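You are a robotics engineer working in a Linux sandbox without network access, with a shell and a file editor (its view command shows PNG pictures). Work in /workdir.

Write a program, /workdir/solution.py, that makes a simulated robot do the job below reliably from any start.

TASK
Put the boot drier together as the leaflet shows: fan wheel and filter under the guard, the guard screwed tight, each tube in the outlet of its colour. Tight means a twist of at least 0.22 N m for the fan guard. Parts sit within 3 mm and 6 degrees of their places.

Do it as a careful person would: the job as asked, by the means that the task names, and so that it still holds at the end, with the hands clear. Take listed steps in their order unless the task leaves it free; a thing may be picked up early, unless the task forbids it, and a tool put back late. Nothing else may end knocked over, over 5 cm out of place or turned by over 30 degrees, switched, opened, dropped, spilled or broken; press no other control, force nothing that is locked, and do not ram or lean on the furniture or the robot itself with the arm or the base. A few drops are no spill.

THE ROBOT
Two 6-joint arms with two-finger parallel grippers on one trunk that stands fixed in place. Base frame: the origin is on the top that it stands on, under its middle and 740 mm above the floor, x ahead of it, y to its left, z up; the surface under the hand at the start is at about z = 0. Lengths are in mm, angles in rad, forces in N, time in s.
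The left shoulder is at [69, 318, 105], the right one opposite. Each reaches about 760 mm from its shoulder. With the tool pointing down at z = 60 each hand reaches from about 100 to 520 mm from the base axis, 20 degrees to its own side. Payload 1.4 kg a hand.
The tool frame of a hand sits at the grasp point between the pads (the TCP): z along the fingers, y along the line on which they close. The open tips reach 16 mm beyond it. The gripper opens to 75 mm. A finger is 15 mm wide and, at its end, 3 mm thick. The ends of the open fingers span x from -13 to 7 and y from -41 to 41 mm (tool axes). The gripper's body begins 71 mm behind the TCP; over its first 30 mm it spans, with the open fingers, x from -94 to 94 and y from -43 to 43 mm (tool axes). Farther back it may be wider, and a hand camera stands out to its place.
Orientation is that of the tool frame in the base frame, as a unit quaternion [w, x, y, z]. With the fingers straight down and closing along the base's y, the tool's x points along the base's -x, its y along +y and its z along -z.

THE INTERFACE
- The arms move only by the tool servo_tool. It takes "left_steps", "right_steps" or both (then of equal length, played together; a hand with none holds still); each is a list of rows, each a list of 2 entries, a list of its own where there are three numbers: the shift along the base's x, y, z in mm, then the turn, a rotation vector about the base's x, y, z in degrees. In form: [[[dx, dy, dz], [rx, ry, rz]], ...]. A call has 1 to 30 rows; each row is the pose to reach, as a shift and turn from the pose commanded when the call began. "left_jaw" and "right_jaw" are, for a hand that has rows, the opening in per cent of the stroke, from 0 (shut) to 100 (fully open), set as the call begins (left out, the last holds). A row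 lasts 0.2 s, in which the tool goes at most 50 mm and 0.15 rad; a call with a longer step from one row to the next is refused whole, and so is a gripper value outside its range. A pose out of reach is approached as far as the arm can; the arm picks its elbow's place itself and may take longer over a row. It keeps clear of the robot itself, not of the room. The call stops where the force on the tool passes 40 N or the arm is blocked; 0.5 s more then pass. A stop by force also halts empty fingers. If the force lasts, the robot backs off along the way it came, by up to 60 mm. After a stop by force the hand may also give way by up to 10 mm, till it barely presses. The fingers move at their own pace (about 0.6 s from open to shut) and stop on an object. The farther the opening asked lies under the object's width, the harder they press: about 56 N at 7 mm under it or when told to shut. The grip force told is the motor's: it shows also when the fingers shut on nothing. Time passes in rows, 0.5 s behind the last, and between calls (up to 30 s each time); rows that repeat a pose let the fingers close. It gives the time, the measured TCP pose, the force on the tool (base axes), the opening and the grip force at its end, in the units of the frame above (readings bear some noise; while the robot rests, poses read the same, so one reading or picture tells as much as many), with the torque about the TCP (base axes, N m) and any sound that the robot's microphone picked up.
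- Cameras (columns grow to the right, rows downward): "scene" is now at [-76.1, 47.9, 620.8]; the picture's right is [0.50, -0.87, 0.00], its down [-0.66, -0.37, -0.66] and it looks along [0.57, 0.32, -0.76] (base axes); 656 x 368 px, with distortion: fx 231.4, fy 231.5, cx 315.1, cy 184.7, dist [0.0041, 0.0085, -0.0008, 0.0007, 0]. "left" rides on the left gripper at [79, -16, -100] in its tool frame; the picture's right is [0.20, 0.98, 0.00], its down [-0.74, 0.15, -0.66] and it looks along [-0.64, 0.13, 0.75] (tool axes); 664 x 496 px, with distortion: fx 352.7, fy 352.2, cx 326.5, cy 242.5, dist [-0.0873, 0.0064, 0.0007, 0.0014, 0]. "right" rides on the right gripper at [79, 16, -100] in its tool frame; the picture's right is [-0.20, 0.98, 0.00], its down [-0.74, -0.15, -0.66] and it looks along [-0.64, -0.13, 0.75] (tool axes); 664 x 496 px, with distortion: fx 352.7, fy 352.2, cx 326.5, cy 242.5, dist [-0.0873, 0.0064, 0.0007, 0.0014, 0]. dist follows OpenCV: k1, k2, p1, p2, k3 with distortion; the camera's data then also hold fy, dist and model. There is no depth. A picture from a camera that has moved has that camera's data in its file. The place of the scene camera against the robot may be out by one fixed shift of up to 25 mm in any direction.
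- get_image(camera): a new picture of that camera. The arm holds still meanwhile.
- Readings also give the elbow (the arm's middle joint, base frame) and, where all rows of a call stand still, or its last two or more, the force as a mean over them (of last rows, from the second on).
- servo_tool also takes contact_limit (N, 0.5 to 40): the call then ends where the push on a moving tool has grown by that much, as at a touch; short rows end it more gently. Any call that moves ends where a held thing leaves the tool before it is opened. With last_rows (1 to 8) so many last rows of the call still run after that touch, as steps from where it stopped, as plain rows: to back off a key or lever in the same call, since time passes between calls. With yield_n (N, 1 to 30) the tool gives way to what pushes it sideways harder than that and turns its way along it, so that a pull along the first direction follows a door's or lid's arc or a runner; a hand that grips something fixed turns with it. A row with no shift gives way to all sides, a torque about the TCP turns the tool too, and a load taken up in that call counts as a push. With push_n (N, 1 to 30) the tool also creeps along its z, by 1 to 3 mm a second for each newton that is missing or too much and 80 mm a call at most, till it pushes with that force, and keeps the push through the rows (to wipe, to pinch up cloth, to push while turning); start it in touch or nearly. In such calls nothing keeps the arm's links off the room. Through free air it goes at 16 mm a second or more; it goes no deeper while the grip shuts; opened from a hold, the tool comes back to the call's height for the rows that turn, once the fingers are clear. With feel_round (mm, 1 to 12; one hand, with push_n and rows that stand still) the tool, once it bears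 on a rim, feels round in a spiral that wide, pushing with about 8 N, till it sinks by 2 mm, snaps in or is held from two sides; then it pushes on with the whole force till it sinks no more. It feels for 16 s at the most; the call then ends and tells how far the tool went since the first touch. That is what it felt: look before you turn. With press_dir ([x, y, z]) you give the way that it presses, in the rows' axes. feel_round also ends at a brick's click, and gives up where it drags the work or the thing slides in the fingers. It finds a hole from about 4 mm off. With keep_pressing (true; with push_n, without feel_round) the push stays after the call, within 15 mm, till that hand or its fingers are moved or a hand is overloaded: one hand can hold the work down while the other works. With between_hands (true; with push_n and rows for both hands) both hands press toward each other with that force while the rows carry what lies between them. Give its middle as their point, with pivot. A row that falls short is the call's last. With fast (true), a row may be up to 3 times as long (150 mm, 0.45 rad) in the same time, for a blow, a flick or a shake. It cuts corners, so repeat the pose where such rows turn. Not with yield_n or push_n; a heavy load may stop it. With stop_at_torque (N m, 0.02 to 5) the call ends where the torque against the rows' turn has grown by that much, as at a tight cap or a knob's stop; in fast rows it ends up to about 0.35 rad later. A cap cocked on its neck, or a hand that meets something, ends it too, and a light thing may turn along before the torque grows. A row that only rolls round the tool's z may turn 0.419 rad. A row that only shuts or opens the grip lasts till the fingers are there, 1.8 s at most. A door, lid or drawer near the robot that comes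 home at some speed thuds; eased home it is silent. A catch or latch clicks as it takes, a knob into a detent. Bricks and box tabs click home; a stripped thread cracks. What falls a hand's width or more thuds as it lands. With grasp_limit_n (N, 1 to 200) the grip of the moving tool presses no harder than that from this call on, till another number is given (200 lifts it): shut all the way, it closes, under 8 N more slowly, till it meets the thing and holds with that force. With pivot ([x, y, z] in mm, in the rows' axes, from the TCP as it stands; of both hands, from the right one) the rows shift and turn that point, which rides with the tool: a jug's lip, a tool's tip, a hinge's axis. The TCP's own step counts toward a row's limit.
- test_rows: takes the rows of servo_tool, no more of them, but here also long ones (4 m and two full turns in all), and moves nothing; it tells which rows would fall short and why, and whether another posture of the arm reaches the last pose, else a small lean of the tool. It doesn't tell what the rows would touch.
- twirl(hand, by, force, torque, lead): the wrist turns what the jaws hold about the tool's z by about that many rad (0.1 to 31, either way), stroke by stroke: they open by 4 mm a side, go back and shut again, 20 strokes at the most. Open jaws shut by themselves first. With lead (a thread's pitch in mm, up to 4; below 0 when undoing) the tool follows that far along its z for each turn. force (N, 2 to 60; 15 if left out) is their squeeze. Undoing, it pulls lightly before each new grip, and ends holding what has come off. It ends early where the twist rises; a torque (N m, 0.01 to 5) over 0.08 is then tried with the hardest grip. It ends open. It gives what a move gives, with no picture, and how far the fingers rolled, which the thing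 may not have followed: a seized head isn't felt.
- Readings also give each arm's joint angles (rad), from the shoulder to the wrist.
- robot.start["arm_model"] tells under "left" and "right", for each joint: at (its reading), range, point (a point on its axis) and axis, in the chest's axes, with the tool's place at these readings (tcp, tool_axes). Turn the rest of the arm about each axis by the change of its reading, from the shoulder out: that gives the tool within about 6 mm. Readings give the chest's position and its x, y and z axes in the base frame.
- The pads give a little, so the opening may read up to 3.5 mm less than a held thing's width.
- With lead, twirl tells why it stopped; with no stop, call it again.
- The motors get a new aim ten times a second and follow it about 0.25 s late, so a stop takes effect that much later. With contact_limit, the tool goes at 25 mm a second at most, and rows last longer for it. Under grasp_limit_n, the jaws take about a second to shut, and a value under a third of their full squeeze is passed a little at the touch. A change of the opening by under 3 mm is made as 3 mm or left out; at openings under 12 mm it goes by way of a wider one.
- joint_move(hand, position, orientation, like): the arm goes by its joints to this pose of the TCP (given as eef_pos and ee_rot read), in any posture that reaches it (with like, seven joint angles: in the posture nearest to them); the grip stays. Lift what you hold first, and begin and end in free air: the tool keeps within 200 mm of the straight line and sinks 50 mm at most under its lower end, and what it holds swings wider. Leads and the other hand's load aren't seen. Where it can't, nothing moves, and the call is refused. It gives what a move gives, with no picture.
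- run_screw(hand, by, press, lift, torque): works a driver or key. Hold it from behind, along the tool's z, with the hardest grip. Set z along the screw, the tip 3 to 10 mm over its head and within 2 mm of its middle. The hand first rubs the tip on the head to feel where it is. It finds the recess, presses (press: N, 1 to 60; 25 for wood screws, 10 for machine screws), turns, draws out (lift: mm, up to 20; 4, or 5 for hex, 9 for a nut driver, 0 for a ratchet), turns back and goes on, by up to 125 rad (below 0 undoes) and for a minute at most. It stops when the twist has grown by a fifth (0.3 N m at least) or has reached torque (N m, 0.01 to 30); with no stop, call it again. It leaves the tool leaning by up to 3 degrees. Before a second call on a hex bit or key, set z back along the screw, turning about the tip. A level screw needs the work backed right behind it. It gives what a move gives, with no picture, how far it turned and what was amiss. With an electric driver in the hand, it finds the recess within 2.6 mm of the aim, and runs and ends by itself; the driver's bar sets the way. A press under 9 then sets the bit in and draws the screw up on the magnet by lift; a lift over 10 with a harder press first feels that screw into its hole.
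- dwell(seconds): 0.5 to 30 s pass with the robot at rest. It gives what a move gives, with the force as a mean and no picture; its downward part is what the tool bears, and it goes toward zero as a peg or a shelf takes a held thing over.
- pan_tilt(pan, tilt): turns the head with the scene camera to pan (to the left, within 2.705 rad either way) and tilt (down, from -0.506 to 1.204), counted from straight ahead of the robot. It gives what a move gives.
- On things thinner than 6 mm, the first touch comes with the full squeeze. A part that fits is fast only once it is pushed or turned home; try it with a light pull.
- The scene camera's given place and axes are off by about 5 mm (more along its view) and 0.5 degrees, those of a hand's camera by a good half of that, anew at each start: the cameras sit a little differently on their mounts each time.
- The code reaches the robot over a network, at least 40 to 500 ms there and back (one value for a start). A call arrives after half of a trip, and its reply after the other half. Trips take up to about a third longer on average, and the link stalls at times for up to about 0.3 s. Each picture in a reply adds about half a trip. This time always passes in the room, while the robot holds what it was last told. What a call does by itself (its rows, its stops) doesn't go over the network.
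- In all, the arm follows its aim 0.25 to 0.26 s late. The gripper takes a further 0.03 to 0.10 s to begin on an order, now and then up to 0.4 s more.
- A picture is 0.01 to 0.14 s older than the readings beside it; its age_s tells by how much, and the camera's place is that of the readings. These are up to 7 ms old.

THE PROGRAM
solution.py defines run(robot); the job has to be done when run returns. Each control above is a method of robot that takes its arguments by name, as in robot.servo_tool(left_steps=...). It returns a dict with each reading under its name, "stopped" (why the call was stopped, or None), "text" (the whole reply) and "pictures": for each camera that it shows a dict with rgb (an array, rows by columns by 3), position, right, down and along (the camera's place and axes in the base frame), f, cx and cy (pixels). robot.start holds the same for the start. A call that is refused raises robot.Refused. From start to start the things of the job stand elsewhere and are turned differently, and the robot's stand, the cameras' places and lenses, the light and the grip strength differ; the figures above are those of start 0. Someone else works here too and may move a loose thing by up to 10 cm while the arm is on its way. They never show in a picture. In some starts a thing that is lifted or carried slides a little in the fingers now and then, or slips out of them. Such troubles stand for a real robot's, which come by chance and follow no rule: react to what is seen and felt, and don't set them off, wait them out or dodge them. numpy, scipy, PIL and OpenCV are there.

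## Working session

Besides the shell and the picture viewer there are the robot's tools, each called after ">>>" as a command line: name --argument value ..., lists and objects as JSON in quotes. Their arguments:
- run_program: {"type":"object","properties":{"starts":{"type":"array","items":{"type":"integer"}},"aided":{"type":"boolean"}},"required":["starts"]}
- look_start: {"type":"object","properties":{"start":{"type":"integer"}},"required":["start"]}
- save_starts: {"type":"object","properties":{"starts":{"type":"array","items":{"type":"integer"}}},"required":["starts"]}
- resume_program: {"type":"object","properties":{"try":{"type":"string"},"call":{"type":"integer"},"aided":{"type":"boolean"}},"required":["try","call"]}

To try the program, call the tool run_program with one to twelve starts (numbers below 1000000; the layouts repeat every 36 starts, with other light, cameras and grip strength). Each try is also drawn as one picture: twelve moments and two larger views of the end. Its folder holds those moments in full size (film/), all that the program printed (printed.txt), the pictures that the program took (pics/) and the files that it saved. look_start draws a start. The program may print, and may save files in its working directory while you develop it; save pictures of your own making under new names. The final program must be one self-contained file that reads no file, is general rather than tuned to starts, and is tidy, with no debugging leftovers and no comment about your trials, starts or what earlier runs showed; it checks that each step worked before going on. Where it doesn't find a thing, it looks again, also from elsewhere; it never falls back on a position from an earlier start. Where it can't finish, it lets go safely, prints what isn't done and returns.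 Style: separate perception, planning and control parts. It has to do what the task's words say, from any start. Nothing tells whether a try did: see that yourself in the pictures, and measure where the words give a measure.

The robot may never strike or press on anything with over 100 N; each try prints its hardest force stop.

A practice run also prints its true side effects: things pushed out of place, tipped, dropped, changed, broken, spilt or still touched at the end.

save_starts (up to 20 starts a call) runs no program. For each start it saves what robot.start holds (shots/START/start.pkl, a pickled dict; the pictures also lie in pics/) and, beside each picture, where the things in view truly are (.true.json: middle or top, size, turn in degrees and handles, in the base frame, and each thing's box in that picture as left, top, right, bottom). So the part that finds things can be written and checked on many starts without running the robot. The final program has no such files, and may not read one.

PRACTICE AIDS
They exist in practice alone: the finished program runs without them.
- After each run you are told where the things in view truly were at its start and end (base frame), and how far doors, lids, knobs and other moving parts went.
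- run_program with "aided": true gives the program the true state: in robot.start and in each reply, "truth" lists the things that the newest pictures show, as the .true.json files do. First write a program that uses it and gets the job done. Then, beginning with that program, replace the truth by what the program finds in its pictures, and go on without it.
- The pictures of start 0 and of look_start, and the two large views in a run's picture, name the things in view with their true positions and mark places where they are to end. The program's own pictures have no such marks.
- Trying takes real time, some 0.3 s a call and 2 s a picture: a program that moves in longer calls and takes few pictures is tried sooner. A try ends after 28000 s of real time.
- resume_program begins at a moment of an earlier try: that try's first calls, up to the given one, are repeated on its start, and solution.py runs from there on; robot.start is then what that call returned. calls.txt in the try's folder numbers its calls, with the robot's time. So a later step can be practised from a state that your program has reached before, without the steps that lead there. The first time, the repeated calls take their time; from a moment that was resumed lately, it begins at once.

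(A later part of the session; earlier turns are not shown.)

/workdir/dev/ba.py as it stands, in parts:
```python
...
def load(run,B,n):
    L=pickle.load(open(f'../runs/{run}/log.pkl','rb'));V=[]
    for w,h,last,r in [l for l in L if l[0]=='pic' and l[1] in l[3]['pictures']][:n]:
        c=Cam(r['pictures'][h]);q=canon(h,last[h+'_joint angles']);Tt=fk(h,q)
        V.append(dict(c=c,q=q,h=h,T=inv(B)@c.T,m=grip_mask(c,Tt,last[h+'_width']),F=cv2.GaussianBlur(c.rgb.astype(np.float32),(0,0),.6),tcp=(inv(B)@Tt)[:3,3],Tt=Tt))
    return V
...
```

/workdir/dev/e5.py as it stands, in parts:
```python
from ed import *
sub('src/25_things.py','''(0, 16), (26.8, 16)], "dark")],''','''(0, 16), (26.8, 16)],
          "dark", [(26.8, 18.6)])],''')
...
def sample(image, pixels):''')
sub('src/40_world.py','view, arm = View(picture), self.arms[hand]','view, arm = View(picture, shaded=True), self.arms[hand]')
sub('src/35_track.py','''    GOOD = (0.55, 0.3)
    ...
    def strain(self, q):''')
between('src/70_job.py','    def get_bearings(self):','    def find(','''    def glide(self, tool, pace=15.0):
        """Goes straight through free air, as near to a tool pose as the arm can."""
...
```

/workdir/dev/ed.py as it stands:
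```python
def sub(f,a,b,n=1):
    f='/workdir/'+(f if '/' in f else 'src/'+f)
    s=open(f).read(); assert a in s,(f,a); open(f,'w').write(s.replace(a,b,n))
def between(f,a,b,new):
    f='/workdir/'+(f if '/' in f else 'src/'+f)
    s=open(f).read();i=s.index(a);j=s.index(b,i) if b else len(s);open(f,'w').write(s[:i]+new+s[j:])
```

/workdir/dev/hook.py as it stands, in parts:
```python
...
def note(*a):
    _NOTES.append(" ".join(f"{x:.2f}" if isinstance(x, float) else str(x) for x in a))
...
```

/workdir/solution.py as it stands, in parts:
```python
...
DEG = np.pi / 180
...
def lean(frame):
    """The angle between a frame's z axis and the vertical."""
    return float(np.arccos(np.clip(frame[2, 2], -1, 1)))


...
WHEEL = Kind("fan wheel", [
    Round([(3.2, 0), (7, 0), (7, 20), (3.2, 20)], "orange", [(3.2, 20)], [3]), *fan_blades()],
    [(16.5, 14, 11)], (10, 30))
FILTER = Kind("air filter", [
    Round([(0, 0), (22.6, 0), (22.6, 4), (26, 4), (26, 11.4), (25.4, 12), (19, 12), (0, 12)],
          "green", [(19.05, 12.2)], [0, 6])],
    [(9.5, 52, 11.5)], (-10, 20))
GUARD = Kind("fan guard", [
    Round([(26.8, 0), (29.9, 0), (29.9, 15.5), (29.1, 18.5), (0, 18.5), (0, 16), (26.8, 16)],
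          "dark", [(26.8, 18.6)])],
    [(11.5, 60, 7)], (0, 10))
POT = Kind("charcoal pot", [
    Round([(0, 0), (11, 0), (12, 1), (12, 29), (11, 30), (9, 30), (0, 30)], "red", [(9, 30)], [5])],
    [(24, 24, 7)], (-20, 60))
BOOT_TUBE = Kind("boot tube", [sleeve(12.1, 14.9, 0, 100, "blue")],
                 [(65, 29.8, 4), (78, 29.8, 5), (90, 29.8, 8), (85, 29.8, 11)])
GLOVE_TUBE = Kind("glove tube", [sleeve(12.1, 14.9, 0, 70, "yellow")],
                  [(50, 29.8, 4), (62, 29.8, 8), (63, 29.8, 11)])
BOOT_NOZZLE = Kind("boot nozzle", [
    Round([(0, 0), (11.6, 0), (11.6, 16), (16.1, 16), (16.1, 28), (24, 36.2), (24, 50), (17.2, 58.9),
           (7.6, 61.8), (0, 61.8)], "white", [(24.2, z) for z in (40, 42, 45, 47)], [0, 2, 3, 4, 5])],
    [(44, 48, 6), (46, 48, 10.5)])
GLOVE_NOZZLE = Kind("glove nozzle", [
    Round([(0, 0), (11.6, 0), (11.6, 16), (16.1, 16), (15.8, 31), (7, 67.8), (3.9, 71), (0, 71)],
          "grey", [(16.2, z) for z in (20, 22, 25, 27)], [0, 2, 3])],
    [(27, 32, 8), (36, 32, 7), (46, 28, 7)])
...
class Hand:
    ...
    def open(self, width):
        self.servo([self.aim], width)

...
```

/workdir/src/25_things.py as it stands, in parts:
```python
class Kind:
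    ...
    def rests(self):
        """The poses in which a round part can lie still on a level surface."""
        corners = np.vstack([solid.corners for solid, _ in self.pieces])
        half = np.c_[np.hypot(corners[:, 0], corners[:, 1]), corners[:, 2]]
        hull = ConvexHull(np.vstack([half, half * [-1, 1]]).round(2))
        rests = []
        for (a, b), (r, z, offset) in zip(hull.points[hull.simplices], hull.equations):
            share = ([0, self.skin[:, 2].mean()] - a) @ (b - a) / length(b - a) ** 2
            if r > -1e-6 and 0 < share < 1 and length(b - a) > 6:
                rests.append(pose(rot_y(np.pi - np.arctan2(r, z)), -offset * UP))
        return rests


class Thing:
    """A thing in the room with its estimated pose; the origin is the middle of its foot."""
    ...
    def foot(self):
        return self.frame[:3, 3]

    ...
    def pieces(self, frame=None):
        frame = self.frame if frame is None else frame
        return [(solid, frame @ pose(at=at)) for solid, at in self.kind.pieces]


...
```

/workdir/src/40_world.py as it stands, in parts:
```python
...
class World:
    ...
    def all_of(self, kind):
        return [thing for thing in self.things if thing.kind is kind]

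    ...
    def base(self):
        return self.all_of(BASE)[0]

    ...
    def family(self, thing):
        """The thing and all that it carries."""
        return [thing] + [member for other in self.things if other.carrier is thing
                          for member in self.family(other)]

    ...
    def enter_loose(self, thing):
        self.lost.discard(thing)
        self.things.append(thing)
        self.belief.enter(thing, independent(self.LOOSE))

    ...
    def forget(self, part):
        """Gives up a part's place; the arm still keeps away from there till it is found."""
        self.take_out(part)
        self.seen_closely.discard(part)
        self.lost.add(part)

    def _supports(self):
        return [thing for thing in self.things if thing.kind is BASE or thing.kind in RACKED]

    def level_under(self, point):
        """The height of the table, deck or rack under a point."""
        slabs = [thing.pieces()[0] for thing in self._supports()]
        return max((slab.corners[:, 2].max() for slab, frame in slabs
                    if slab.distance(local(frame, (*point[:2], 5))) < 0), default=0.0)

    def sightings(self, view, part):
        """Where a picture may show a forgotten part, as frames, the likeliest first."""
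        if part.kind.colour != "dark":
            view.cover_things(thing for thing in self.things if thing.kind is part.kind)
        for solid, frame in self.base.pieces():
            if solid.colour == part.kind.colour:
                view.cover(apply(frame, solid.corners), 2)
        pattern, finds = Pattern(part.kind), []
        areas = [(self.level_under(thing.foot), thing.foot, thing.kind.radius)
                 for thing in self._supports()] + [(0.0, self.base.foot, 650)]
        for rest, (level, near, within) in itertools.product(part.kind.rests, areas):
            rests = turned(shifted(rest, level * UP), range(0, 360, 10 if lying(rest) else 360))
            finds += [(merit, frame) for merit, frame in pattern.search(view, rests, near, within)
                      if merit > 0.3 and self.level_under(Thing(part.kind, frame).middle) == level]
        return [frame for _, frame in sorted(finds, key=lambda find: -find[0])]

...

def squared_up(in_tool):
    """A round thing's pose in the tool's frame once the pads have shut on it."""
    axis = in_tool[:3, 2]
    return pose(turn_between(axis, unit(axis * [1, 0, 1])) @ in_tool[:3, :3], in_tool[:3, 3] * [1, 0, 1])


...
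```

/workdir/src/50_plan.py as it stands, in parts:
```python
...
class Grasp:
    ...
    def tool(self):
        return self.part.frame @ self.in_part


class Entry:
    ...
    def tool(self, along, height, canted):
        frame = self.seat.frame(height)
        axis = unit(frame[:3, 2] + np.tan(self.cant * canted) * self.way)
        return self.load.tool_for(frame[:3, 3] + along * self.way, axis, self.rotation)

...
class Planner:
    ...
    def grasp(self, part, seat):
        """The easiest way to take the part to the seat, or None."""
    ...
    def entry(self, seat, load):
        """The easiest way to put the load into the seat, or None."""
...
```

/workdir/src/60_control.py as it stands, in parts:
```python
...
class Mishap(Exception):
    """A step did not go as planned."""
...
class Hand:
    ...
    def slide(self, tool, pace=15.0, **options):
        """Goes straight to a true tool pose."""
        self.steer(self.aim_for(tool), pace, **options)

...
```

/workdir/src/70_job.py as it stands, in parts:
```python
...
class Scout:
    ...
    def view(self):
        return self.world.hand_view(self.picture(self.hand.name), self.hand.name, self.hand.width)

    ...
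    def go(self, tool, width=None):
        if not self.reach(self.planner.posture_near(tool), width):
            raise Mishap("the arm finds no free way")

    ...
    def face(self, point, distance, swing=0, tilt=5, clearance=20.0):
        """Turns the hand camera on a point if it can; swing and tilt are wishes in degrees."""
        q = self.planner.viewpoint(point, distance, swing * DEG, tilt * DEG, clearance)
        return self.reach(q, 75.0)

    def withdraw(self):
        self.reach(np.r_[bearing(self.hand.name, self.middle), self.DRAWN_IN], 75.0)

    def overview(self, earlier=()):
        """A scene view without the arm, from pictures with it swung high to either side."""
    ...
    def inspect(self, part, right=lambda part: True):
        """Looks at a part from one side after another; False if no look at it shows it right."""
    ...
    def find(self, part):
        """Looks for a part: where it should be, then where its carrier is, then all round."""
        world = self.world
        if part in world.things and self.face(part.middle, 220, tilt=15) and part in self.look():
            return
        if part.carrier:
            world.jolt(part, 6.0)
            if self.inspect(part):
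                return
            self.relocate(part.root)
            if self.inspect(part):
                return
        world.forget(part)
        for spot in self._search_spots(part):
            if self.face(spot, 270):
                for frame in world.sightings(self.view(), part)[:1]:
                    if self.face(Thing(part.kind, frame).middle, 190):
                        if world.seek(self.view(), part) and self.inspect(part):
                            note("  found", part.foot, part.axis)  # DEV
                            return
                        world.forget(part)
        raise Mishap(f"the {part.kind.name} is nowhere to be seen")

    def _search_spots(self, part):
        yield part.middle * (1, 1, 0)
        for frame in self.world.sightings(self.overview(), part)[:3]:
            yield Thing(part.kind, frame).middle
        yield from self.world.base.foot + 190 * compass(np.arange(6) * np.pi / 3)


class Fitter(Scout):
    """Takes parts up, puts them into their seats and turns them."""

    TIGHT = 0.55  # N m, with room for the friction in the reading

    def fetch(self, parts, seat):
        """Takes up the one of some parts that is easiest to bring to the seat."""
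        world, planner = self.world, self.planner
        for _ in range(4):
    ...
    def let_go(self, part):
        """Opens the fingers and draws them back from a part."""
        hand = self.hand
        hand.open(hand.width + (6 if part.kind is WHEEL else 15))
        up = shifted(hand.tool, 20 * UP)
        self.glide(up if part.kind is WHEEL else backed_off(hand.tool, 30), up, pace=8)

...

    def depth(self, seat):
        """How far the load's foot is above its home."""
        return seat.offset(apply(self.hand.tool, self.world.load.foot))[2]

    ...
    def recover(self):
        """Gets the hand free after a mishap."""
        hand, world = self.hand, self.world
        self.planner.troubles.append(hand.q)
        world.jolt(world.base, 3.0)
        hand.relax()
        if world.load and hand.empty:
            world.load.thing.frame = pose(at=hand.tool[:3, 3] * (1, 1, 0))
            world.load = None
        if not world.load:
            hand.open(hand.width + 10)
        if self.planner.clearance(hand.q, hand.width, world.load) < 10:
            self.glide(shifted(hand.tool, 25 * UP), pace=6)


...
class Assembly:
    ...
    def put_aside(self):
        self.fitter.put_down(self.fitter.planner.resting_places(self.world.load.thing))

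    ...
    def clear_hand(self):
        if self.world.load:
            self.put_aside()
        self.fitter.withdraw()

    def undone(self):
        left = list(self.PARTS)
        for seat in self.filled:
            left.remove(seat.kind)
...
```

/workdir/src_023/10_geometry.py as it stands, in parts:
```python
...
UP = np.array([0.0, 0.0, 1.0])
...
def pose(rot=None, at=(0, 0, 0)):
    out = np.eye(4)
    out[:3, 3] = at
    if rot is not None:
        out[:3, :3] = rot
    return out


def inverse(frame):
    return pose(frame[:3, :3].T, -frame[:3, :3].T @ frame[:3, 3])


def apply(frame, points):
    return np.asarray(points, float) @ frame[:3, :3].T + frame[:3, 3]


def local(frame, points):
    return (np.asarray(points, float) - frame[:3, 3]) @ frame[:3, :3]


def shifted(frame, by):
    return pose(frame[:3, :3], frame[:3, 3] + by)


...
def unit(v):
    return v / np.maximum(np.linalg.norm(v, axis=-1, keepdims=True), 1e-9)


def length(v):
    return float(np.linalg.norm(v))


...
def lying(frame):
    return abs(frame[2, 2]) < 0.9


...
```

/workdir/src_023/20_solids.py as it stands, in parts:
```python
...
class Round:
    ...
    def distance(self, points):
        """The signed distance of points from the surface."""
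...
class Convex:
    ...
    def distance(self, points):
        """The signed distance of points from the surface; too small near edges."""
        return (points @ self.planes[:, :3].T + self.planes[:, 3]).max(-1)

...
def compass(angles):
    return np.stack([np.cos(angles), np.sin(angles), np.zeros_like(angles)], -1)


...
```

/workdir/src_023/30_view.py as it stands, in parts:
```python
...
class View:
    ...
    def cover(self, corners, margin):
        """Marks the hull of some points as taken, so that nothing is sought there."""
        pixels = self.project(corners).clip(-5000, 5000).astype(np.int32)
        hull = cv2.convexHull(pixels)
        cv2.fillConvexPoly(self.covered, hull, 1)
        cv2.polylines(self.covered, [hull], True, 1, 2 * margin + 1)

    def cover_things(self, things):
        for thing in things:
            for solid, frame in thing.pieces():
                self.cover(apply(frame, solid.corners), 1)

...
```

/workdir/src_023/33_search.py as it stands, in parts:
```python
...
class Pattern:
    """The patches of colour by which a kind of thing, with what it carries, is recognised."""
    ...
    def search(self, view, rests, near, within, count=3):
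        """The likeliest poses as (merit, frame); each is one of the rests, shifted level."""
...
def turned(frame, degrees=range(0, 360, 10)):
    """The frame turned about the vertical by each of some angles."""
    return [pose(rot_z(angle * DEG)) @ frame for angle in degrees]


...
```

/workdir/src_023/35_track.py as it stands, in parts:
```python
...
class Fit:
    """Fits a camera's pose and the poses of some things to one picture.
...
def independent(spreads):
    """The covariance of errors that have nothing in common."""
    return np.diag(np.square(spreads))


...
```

```bash
cd /workdir && for s in 101 107 97; do echo "## $s"; grep -n "DROP\|!!\|  found\|truth\|regrasp" runs/025_start$s/notes.txt | cut -c1-220 | head -40; done; python - <<'E'
exec(open('/workdir/solution.py').read())
for k in (WHEEL,FILTER,GUARD,POT,BOOT_TUBE,GLOVE_TUBE,BOOT_NOZZLE,GLOVE_NOZZLE): print(k.name,[(round(lean(r)/DEG),round(r[2,3],1)) for r in k.rests], k.waist)
E
```

```text
## 101
79:  DROP air filter [354.4 334.8  36.2]
82:!! MISHAP the held thing has left the tool
104:  found [355.5 335.7   0.5] [-0. -0.  1.]
105:  truth ([356.0, 335.0, 6.0], 0) est [355.5 335.7   6.5] 0.27
156:  DROP fan guard [313.5 255.3  90. ]
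159:!! MISHAP the held thing has left the tool
264:  found [315.  257.8  18.2] [-0. -0. -1.]
265:  truth ([316.0, 257.0, 10.0], 0) est [314.9 257.7   8.9] 179.44
266:  regrasp to [321.4 348.8  29.9] [1. 0. 0.]
294:  truth ([327.0, 343.0, 29.0], 90) est [327.1 345.4  29.7] 89.66
295:!! MISHAP the hand cannot get at the fan guard
301:  truth ([327.0, 343.0, 29.0], 90) est [327.1 345.4  29.6] 89.66
302:!! MISHAP the hand cannot get at the fan guard
308:  truth ([327.0, 343.0, 29.0], 90) est [327.2 345.4  29.6] 89.68
309:!! MISHAP the hand cannot get at the fan guard
315:  truth ([327.0, 343.0, 29.0], 90) est [327.2 345.5  29.6] 89.67
316:!! MISHAP the hand cannot get at the fan guard
322:  truth ([327.0, 343.0, 29.0], 90) est [327.2 345.5  29.5] 89.68
323:!! MISHAP the hand cannot get at the fan guard
329:  truth ([327.0, 343.0, 29.0], 90) est [327.2 345.5  29.5] 89.68
330:!! MISHAP the hand cannot get at the fan guard
## 107
30:!! MISHAP the fan wheel is not where it was
57:  found [526.9 453.6  -0.1] [0. 0. 1.]
58:  truth ([522.0, 452.0, 10.0], 0) est [527.  453.7   9.9] 0.76
76:  DROP fan wheel [431.8 235.  100.9]
79:!! MISHAP the held thing has left the tool
103:  found [433.2 236.   44.6] [0. 0. 1.]
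104:  truth ([432.0, 234.0, 55.0], 0) est [433.3 236.   54.6] 0.91
350:  DROP charcoal pot [334.4 189.8  88. ]
353:!! MISHAP the held thing has left the tool
381:  found [173.7 252.5  12. ] [-0.8  0.5  0. ]
382:  truth ([161.0, 255.0, 12.0], 90) ([485.0, 333.0, 60.0], 0) est [160.9 260.4  12.4] 88.35
383:  regrasp to [234.7 316.2  12. ] [0.5 0.9 0. ]
409:  truth ([243.0, 320.0, 12.0], 90) ([485.0, 333.0, 60.0], 0) est [243.9 326.2  12.1] 89.92
462:  DROP glove tube [553.4 496.4  93.3]
465:!! MISHAP the held thing has left the tool
489:  found [491.8 437.3  15.7] [ 0.8  0.7 -0. ]
490:  truth ([613.0, 580.0, 45.0], 0) ([515.0, 459.0, 14.0], 90) est [518.4 460.   15.3] 90.65
526:  regrasp to [207.2 329.2  14.9] [1. 0. 0.]
553:  truth ([549.0, 314.0, 80.0], 0) ([242.0, 319.0, 14.0], 90) est [241.6 325.9  14.7] 90.46
657:  truth ([219.0, 79.0, 42.0], 0) ([150.0, 67.0, 42.0], 0) est [145.7  73.8  41.5] 0.56
673:  DROP glove nozzle [544.  317.3 174. ]
676:!! MISHAP the held thing has left the tool
735:  found [551.  330.5  12.4] [ 0.3  0.9 -0.1]
736:  truth ([219.0, 79.0, 42.0], 0) ([557.0, 368.0, 14.0], 103) est [562.4 364.    9.5] 94.80
752:  DROP glove nozzle [395.3 132.4 186.4]
755:!! MISHAP the held thing has left the tool
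801:  found [509.7 -58.7  22.6] [-0.9  0.4 -0.2]
802:  truth ([489.0, -46.0, 14.0], 103) ([557.0, 368.0, 14.0], 103) est [479.1 -43.1  13.8] 104.30
894:  found [549.7 332.9  12.4] [ 0.4  0.9 -0.1]
895:  truth ([489.0, -46.0, 14.0], 103) ([557.0, 368.0, 14.0], 103) est [562.7 365.8  10. ] 93.91
896:  regrasp to [242.2 293.7  16.4] [ 0.  1. -0.]
898:!! MISHAP the arm finds no free way
976:  found [549.7 333.1  12.4] [ 0.4  0.9 -0.1]
977:  truth ([489.0, -46.0, 14.0], 103) ([557.0, 368.0, 14.0], 103) est [562.7 366.   10.1] 93.72
978:  regrasp to [242.2 293.7  16.4] [ 0.  1. -0.]
980:!! MISHAP the arm finds no free way
1156:!! MISHAP the glove nozzle is nowhere to be seen
1157:  truth ([489.0, -46.0, 14.0], 103) ([557.0, 368.0, 14.0], 103) est [563.6 368.2  11.8] 94.97
1337:!! MISHAP the glove nozzle is nowhere to be seen
1338:  truth ([489.0, -46.0, 14.0], 103) ([557.0, 368.0, 14.0], 103) est [565.2 367.9  10.1] 97.67
## 97
29:  truth ([222.0, -203.0, 10.0], 0) est [ 219.6 -203.7   10. ] 0.00
34:!! MISHAP the fan wheel is not where it was
55:  found [ 267.7 -236.9   -0.3] [0. 0. 1.]
56:  truth ([269.0, -236.0, 10.0], 0) est [ 267.7 -236.9    9.7] 0.25
318:  truth ([156.0, 70.0, 45.0], 0) ([213.0, 30.0, 45.0], 0) est [149.4  69.2  45.3] 0.20
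503:  DROP glove nozzle [ 628.5 -398.8  122.1]
506:!! MISHAP the held thing has left the tool
530:  found [ 505.1 -455.    22.4] [-1.  -0.1 -0.2]
531:  truth ([323.0, -87.0, 135.0], 0) ([470.0, -458.0, 14.0], 103) est [ 470.5 -458.1   14.7] 102.53
532:  regrasp to [ 347.4 -393.1   16.4] [ 0.5  0.9 -0. ]
692:!! MISHAP the glove nozzle is nowhere to be seen
693:  truth ([323.0, -87.0, 135.0], 0) ([366.0, -359.0, 14.0], 103) est [ 365.2 -362.4   15.7] 91.15
745:  found [ 350.6 -391.4   16.5] [ 0.4  0.9 -0. ]
746:  truth ([323.0, -87.0, 135.0], 0) ([366.0, -359.0, 14.0], 103) est [ 364.9 -358.9   16.5] 90.06
751:!! MISHAP the glove nozzle is not where it was
890:  found [ 354.1 -391.4   16.6] [ 0.3  0.9 -0. ]
891:  truth ([323.0, -87.0, 135.0], 0) ([366.0, -359.0, 14.0], 103) est [ 365.2 -357.7   15.8] 91.29
896:!! MISHAP the glove nozzle is not where it was
905:  truth ([323.0, -87.0, 135.0], 0) ([366.0, -359.0, 14.0], 103) est [ 365.1 -358.5   15.8] 91.17
910:!! MISHAP the glove nozzle is not where it was
916:  truth ([323.0, -87.0, 135.0], 0) ([366.0, -359.0, 14.0], 103) est [ 365.2 -359.7   15.9] 91.04
921:!! MISHAP the glove nozzle is not where it was
927:  truth ([323.0, -87.0, 135.0], 0) ([366.0, -359.0, 14.0], 103) est [ 365.1 -360.    15.8] 91.01
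932:!! MISHAP the glove nozzle is not where it was
fan wheel [(180, np.float64(20.0)), (144, np.float64(20.3)), (0, np.float64(-0.0))] 5.976539810900889
air filter [(180, np.float64(12.0)), (90, np.float64(26.0)), (0, np.float64(-0.0))] 9.033333333333335
fan guard [(0, np.float64(-0.0)), (180, np.float64(18.5)), (90, np.float64(29.9))] 10.020958083832335
charcoal pot [(90, np.float64(12.0)), (180, np.float64(30.0)), (0, np.float64(-0.0))] 15.0
boot tube [(0, np.float64(-0.0)), (90, np.float64(14.9)), (180, np.float64(100.0))] 49.99999999999999
glove tube [(0, np.float64(-0.0)), (90, np.float64(14.9)), (180, np.float64(70.0))] 35.0
boot nozzle [(71, np.float64(11.0)), (0, np.float64(-0.0)), (180, np.float64(61.8)), (163, np.float64(61.4)), (127, np.float64(49.4))] 43.09999999999999
glove nozzle [(91, np.float64(16.4)), (0, np.float64(-0.0)), (180, np.float64(71.0)), (103, np.float64(22.6))] 25.86551724137933
```

```bash
cd /workdir && sed -n 156,266p runs/025_start101/notes.txt | cut -c1-150 | grep -v "servo"
```

```text
  DROP fan guard [313.5 255.3  90. ]
!! MISHAP the held thing has left the tool
120 pic left
123 pic left
    guess [312.8 255.9   0. ] [0. 0. 1.] [0.0, 0.0]
    guess [312.8 255.9   0. ] [0. 0. 1.] [0.0, 0.0]
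    guess [944.7 171.5  29.9] [-0.4 -0.9  0. ] [0.0, 0.0]
    guess [944.7 171.5  29.9] [-0.4 -0.9  0. ] [0.0, 0.0]
    guess [907.6 163.9  29.9] [-0.3 -0.9  0. ] [0.0, 0.0]
    guess [907.6 163.9  29.9] [-0.3 -0.9  0. ] [0.0, 0.0]
    guess [1029.9  174.6    0. ] [-0.  0.  1.] [0.0, 0.0]
    guess [1029.9  174.6    0. ] [-0.  0.  1.] [0.0, 0.0]
    guess [716.2 -86.3  29.9] [0.8 0.6 0. ] [0.0, 0.0]
    guess [716.2 -86.3  29.9] [0.8 0.6 0. ] [0.0, 0.0]
    guess [1027.   175.6   18.5] [ 0.  0. -1.] [0.0, 0.0]
    guess [1027.   175.6   18.5] [ 0.  0. -1.] [0.0, 0.0]
    guess [982.  165.6  18.5] [ 0. -0. -1.] [0.0, 0.0]
    guess [982.  165.6  18.5] [ 0. -0. -1.] [0.0, 0.0]
126 pic scene
129 pic scene
132 pic left
135 pic left
    guess [312.8 255.9   0. ] [0. 0. 1.] [0.0, 0.0]
    guess [312.8 255.9   0. ] [0. 0. 1.] [0.0, 0.0]
    guess [900.9 181.1  29.9] [-0.3 -1.   0. ] [0.0, 0.0]
    guess [900.9 181.1  29.9] [-0.3 -1.   0. ] [0.0, 0.0]
    guess [726.7  36.8  29.9] [-0.3 -0.9  0. ] [0.0, 0.0]
    guess [726.7  36.8  29.9] [-0.3 -0.9  0. ] [0.0, 0.0]
    guess [ 526.1 -229.4   18.5] [ 0.  0. -1.] [0.0, 0.0]
    guess [ 526.1 -229.4   18.5] [ 0.  0. -1.] [0.0, 0.0]
    guess [940.  178.6  18.5] [ 0.  0. -1.] [0.0, 0.0]
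    guess [940.  178.6  18.5] [ 0.  0. -1.] [0.0, 0.0]
    guess [755.   19.6  18.5] [ 0.  0. -1.] [0.0, 0.0]
    guess [755.   19.6  18.5] [ 0.  0. -1.] [0.0, 0.0]
    guess [699.  101.9  29.9] [-0.7  0.7  0. ] [0.0, 0.0]
    guess [699.  101.9  29.9] [-0.7  0.7  0. ] [0.0, 0.0]
138 pic left
141 pic left
    guess [312.8 255.9   0. ] [0. 0. 1.] [0.0, 0.0]
    guess [312.8 255.9   0. ] [0. 0. 1.] [0.0, 0.0]
    guess [439.6 -55.7  29.9] [-0.8 -0.5  0. ] [0.36, 0.74]
    guess [439.6 -55.7  29.9] [-0.8 -0.5  0. ] [0.44, 0.64]
    guess [ 646.6 -106.5   29.9] [-0.7  0.7  0. ] [0.0, 0.0]
    guess [ 646.6 -106.5   29.9] [-0.7  0.7  0. ] [0.0, 0.0]
    guess [ 671.5 -138.4   29.9] [-0.7 -0.7  0. ] [0.0, 0.0]
    guess [ 671.5 -138.4   29.9] [-0.7 -0.7  0. ] [0.0, 0.0]
    guess [ 380.1 -184.4    0. ] [-0. -0.  1.] [0.0, 0.0]
    guess [ 380.1 -184.4    0. ] [-0. -0.  1.] [0.0, 0.0]
    guess [ 608.1 -250.4   18.5] [ 0.  0. -1.] [0.0, 0.0]
    guess [ 608.1 -250.4   18.5] [ 0.  0. -1.] [0.0, 0.0]
    guess [ 418.1 -132.4    0. ] [-0. -0.  1.] [0.0, 0.0]
    guess [ 418.1 -132.4    0. ] [-0. -0.  1.] [0.0, 0.0]
144 pic left
147 pic left
    guess [312.8 255.9   0. ] [0. 0. 1.] [0.0, 0.0]
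    guess [312.8 255.9   0. ] [0. 0. 1.] [0.0, 0.0]
    guess [725.4  14.8  29.9] [-0.4  0.9  0. ] [0.0, 0.0]
    guess [725.4  14.8  29.9] [-0.4  0.9  0. ] [0.0, 0.0]
    guess [413.3 -63.3  29.9] [1.  0.3 0. ] [0.41, 0.76]
    guess [413.3 -63.3  29.9] [1.  0.3 0. ] [0.44, 0.76]
    guess [778.6 188.8  29.9] [0.5 0.9 0. ] [0.0, 0.0]
    guess [778.6 188.8  29.9] [0.5 0.9 0. ] [0.0, 0.0]
    guess [ 533.1 -232.4   18.5] [ 0.  0. -1.] [0.0, 0.0]
    guess [ 533.1 -232.4   18.5] [ 0.  0. -1.] [0.0, 0.0]
    guess [951.  177.6  18.5] [ 0.  0. -1.] [0.0, 0.0]
    guess [951.  177.6  18.5] [ 0.  0. -1.] [0.0, 0.0]
    guess [774.   23.6  18.5] [ 0.  0. -1.] [0.0, 0.0]
    guess [774.   23.6  18.5] [ 0.  0. -1.] [0.0, 0.0]
150 pic left
154 pic left
157 pic left
160 pic left
    guess [312.8 255.9   0. ] [0. 0. 1.] [0.69, 0.99]
    guess [312.8 255.9   0. ] [0. 0. 1.] [0.66, 0.99]
    guess [313.  257.6   0. ] [-0.  0.  1.] [0.69, 0.99]
    guess [313.  257.6   0. ] [-0.  0.  1.] [0.67, 1.0]
    guess [311.9 257.6  18.5] [ 0. -0. -1.] [0.83, 0.99]
    guess [311.9 257.6  18.5] [ 0. -0. -1.] [0.87, 0.99]
    guess [304.2 254.6  29.9] [-1. -0.  0.] [0.32, 0.98]
    guess [304.2 254.6  29.9] [-1. -0.  0.] [0.36, 0.99]
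    guess [472.4  65.5  29.9] [-0.6 -0.8  0. ] [0.36, 0.84]
    guess [472.4  65.5  29.9] [-0.6 -0.8  0. ] [0.55, 0.77]
    guess [502.1 -20.4  18.5] [ 0.  0. -1.] [0.0, 0.0]
    guess [502.1 -20.4  18.5] [ 0.  0. -1.] [0.0, 0.0]
    guess [510.   -7.4   0. ] [-0.  0.  1.] [0.0, 0.0]
    guess [510.   -7.4   0. ] [-0.  0.  1.] [0.0, 0.0]
163 pic left
    cam [0.  0.1 1.1] [0.1 0.2 0.1] blba:1.6 chpo:1.8 chpo:1.5 aifi:1.8 fagu:2.1
  found [315.  257.8  18.2] [-0. -0. -1.]
  truth ([316.0, 257.0, 10.0], 0) est [314.9 257.7   8.9] 179.44
  regrasp to [321.4 348.8  29.9] [1. 0. 0.]
```

```bash
cd /workdir && ls runs/025_start101/pics | head -80 | tr '\n' ' '; python - <<'E'
import pickle,glob,cv2,numpy as np
d='/workdir/runs/025_start101'
L=pickle.load(open(d+'/log.pkl','rb'))
P=sorted(glob.glob(d+'/pics/*_left.png'),key=lambda f:int(f.split('/')[-1].split('_')[0]))
idx=[n for n,(k,kw,r) in enumerate(L) if 'left' in r.get('pictures',{})]
ims=[]
for n in (120,160):
    im=cv2.imread(P[idx.index(n)]);im=(255*(im/255.)**.6).astype(np.uint8)[::-1,::-1];ims.append(im)
cv2.imwrite('/workdir/pics/a.png',np.hstack(ims))
E
```

```text
000_left.json 000_left.png 000_right.json 000_right.png 000_scene.json 000_scene.png 005_scene.json 005_scene.png 009_scene.json 009_scene.png 013_left.json 013_left.png 017_left.json 017_left.png 021_left.json 021_left.png 024_left.json 024_left.png 028_left.json 028_left.png 032_left.json 032_left.png 035_left.json 035_left.png 038_left.json 038_left.png 042_left.json 042_left.png 050_left.json 050_left.png 054_left.json 054_left.png 065_left.json 065_left.png 069_left.json 069_left.png 074_left.json 074_left.png 078_left.json 078_left.png 088_left.json 088_left.png 091_left.json 091_left.png 095_left.json 095_left.png 098_left.json 098_left.png 103_left.json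 103_left.png 108_left.json 108_left.png 111_left.json 111_left.png 122_left.json 122_left.png 126_left.json 126_left.png 130_left.json 130_left.png 136_left.json 136_left.png 145_left.json 145_left.png 149_left.json 149_left.png 152_scene.json 152_scene.png 155_scene.json 155_scene.png 158_left.json 158_left.png 162_left.json 162_left.png 165_left.json 165_left.png 169_left.json 169_left.png 172_left.json 172_left.png 
```

View /workdir/pics/a.png

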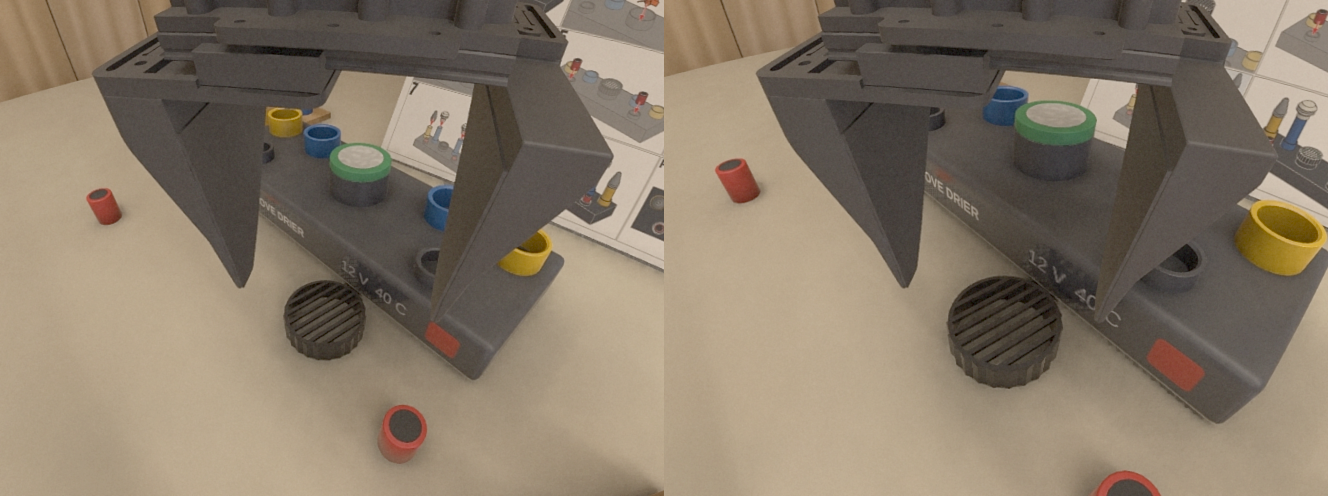

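```bash
cd /workdir && cat > dev/moved.py <<'E'
import sys,pickle,glob,numpy as np
for d in sorted(glob.glob('/workdir/runs/'+sys.argv[1]+'_start*')):
    try: L=pickle.load(open(d+'/log.pkl','rb'))
    except Exception: continue
    first={};out=[]
    for t in L[0][2].get('truth',[]): first.setdefault(t['name'],[]).append(np.array(t['centre']))
    done=set()
    for n,(k,kw,r) in enumerate(L):
        for t in r.get('truth',[]):
            c=np.array(t['centre']);F=first.setdefault(t['name'],[])
            cap=2 if t['name'] in('charcoal pot','glove tube','boot tube','glove nozzle','boot nozzle') else 1
            if not F or (len(F)<cap and min(np.linalg.norm(c-f) for f in F)>20): F.append(c);continue
            f=min(F,key=lambda f:np.linalg.norm(c-f))
            if 15<np.linalg.norm((c-f)[:2])<125 and abs(c[2]-f[2])<1.5 and t['name'] not in done: out.append(f"{n}:{t['name']} {np.linalg.norm(c-f):.0f}");done.add(t['name'])
    if out: print(d[14:],len(L),out)
E
python dev/moved.py '0*'
```

```text
Traceback (most recent call last):
  File "/workdir/dev/moved.py", line 6, in <module>
    for t in L[0][2].get('truth',[]): first.setdefault(t['name'],[]).append(np.array(t['centre']))
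             ^^^^^^^^^^^
AttributeError: 'numpy.ndarray' object has no attribute 'get'
```

```bash
cd /workdir && sed -i "s/    try: L=pickle.load(open(d+'\/log.pkl','rb'))/    try: L=pickle.load(open(d+'\/log.pkl','rb'));L[0][2].get('truth')/" dev/moved.py && python dev/moved.py '0*'; ls runs | wc -l
```

```text
019_start18 103 ['20:fan wheel 66']
021_start43 1167 ['37:air filter 86']
021_start46 415 ['18:fan wheel 76']
021_start70 420 ['243:blower base 28']
023_start85 470 ['195:charcoal pot 64']
024_start77 457 ['178:charcoal pot 75']
024_start95 465 ['26:fan wheel 63']
025_start101 214 ['114:fan guard 27']
025_start105 260 ['38:fan wheel 107', '234:blower base 23', '239:fan guard 18']
025_start107 900 ['26:fan wheel 54']
025_start97 585 ['29:fan wheel 57']
77
```

```bash
cd /workdir && cp -r src src_025 && cat > dev/e.py <<'E'
from ed import *
sub('25_things.py','share = ([0, self.skin[:, 2].mean()] - a)','share = ([0, self.height / 2] - a)')
between('40_world.py','    def sightings(self, view, part):','def squared_up','''    def sightings(self, view, kind, spot, reach):
        """The parts of a kind that a picture may show within reach of a spot, likeliest first."""
        if kind.colour != "dark":
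            view.cover_things(self.all_of(kind))
        for solid, frame in self.base.pieces():
            if solid.colour == kind.colour:
                view.cover(apply(frame, solid.corners), 2)
        pattern, finds = Pattern(kind), []
        areas = [(self.level_under(thing.foot), thing.foot, thing.kind.radius)
                 for thing in self._supports()] + [(0.0, spot, reach + kind.height)]
        for rest, (level, near, within) in itertools.product(kind.rests, areas):
            rests = turned(shifted(rest, level * UP), range(0, 360, 10 if lying(rest) else 360))
            for merit, frame in pattern.search(view, rests, near, within):
                guess = Thing(kind, frame)
                if merit > 0.3 and self.level_under(guess.middle) == level:
                    self.perch(guess, unit(view.frame[:3, 3] - guess.middle))
                    away = length((guess.middle - spot)[:2])
                    if away < reach:
                        finds.append((merit - away / 1500, guess))
        return [guess for _, guess in sorted(finds, key=lambda find: -find[0])]

    def seek(self, view, part, spot):
        """Enters a forgotten part again if a hand camera's picture shows it near a spot."""
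        others, fits = self.pieces(), []
        for guess in [part] + self.sightings(view, part.kind, spot, 70)[:6]:
            for spreads, handicap in ((self.LOOSE, 0.0), (self.ASKEW, 0.12)):
                trial = Thing(part.kind, guess.frame)
                fit = Fit(view, [trial], np.pad(independent(spreads), (6, 0)), others)
                (edges, colour), trial.frame = fit.quality[trial], fit.frame(trial)
                if edges - handicap > 0.55 and colour > 0.4 and self._depth_in_drier(trial) < 3:
                    fits.append((edges - handicap + colour / 2 - lean(trial.frame) / 12, trial))
                note("    guess", guess.foot, guess.axis, round(edges, 2), round(colour, 2), trial.foot, self._depth_in_drier(trial))  # DEV
        if fits:
            part.frame = max(fits, key=lambda entry: entry[0])[1].frame
            self.enter_loose(part)
        return bool(fits)

    def perch(self, part, way):
        """Shifts a guessed part along a way till it lies on the drier instead of in it."""
        while self._depth_in_drier(part) > 1.5:
            part.frame = shifted(part.frame, 3 * way)

    def _depth_in_drier(self, part):
        return overlap(part.pieces(), [piece for thing in self.family(self.base)
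                                       for piece in thing.pieces()])


def overlap(pieces, others):
    """How deep two sets of solids reach into each other."""
    depth = 0.0
    for pair in itertools.product(pieces, others):
        for (solid, frame), (other, other_frame) in (pair, pair[::-1]):
            between = inverse(frame) @ other_frame
            if length(apply(between, other.middle) - solid.middle) < solid.extent + other.extent:
                depth = max(depth, -solid.distance(apply(between, other.skin)).min())
    return depth


''')
between('70_job.py','''        for spot in self._search_spots(part):''','class Fitter','''        for spot in self._likely_spots(part):
            if self.face(spot, 190) and world.seek(self.view(), part, spot):
                if self.inspect(part):
                    note("  found", part.foot, part.axis)  # DEV
                    return
                world.forget(part)
        raise Mishap(f"the {part.kind.name} is nowhere to be seen")

    def _likely_spots(self, part):
        """Where a forgotten part was, and then where wider and wider looks may show it."""
        last = part.middle
        yield last
        for spot in self._places_to_look(part.kind, last):
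            if self.face(spot, 270):
                for guess in self.world.sightings(self.view(), part.kind, spot, 300)[:1]:
                    yield guess.middle

    def _places_to_look(self, kind, last):
        yield last
        for guess in self.world.sightings(self.overview(), kind, last, 650)[:3]:
            yield guess.middle
        yield from self.world.base.foot + 190 * compass(np.arange(6) * np.pi / 3)


''')
sub('70_job.py','''            world.load.thing.frame = pose(at=hand.tool[:3, 3] * (1, 1, 0))
            world.load = None
''','''            part, foot, world.load = world.load.thing, apply(hand.tool, world.load.foot), None
            part.frame = pose(at=foot * (1, 1, 0))
            world.perch(part, UP)
''')
sub('70_job.py','''    def depth(self, seat):''','''    def let_down(self):
        """Lowers the load till it rests on whatever is under it, and lets go."""
        hand, load = self.hand, self.world.load
        height = apply(hand.tool @ load.in_tool, load.thing.kind.skin)[:, 2].min()
        with contextlib.suppress(Mishap):
            hand.slide(shifted(hand.tool, -height * UP), pace=5, contact_limit=10)
        self.world.load = None
        self.let_go(load.thing)

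    def depth(self, seat):''')
sub('70_job.py','''        if self.world.load:
            self.put_aside()
        self.fitter.withdraw()
''','''        if self.world.load:
            with contextlib.suppress(Mishap):
                self.put_aside()
        if self.world.load:
            self.fitter.let_down()
        self.fitter.withdraw()
''')
E
cd dev && python e.py && cd .. && cat > dev/shift.py <<'E'

# ---------------------------------------------------------------- moved-thing injection (development)
_grip0, _shifted_once, _srng = Fitter.grip, set(), np.random.default_rng(5)
_fetch0 = Fitter.fetch
def _sf(s, parts, seat):
    for part in parts:
        if part in s.world.things and not part.carrier and part not in _shifted_once:
            _shifted_once.add(part); others = s.world.pieces([part])
            for _ in range(200):
                d = _srng.uniform(40, 100) * compass(_srng.uniform(0, 7) + s.world.base.foot[0])
                if min(so.distance(local(f, part.middle + d)) for so, f in others) > part.kind.radius + 30:
                    if not s.planner.grasp(Thing(part.kind, shifted(part.frame, d)), seat): continue
                    part.frame = shifted(part.frame, d); s.world.seen_closely.add(part); note("  SHIFT", part.kind.name, d); break
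    return _fetch0(s, parts, seat)
Fitter.fetch = _sf
E
python build.py dev/drop.py dev/shift.py
```

```text
2542 lines
```

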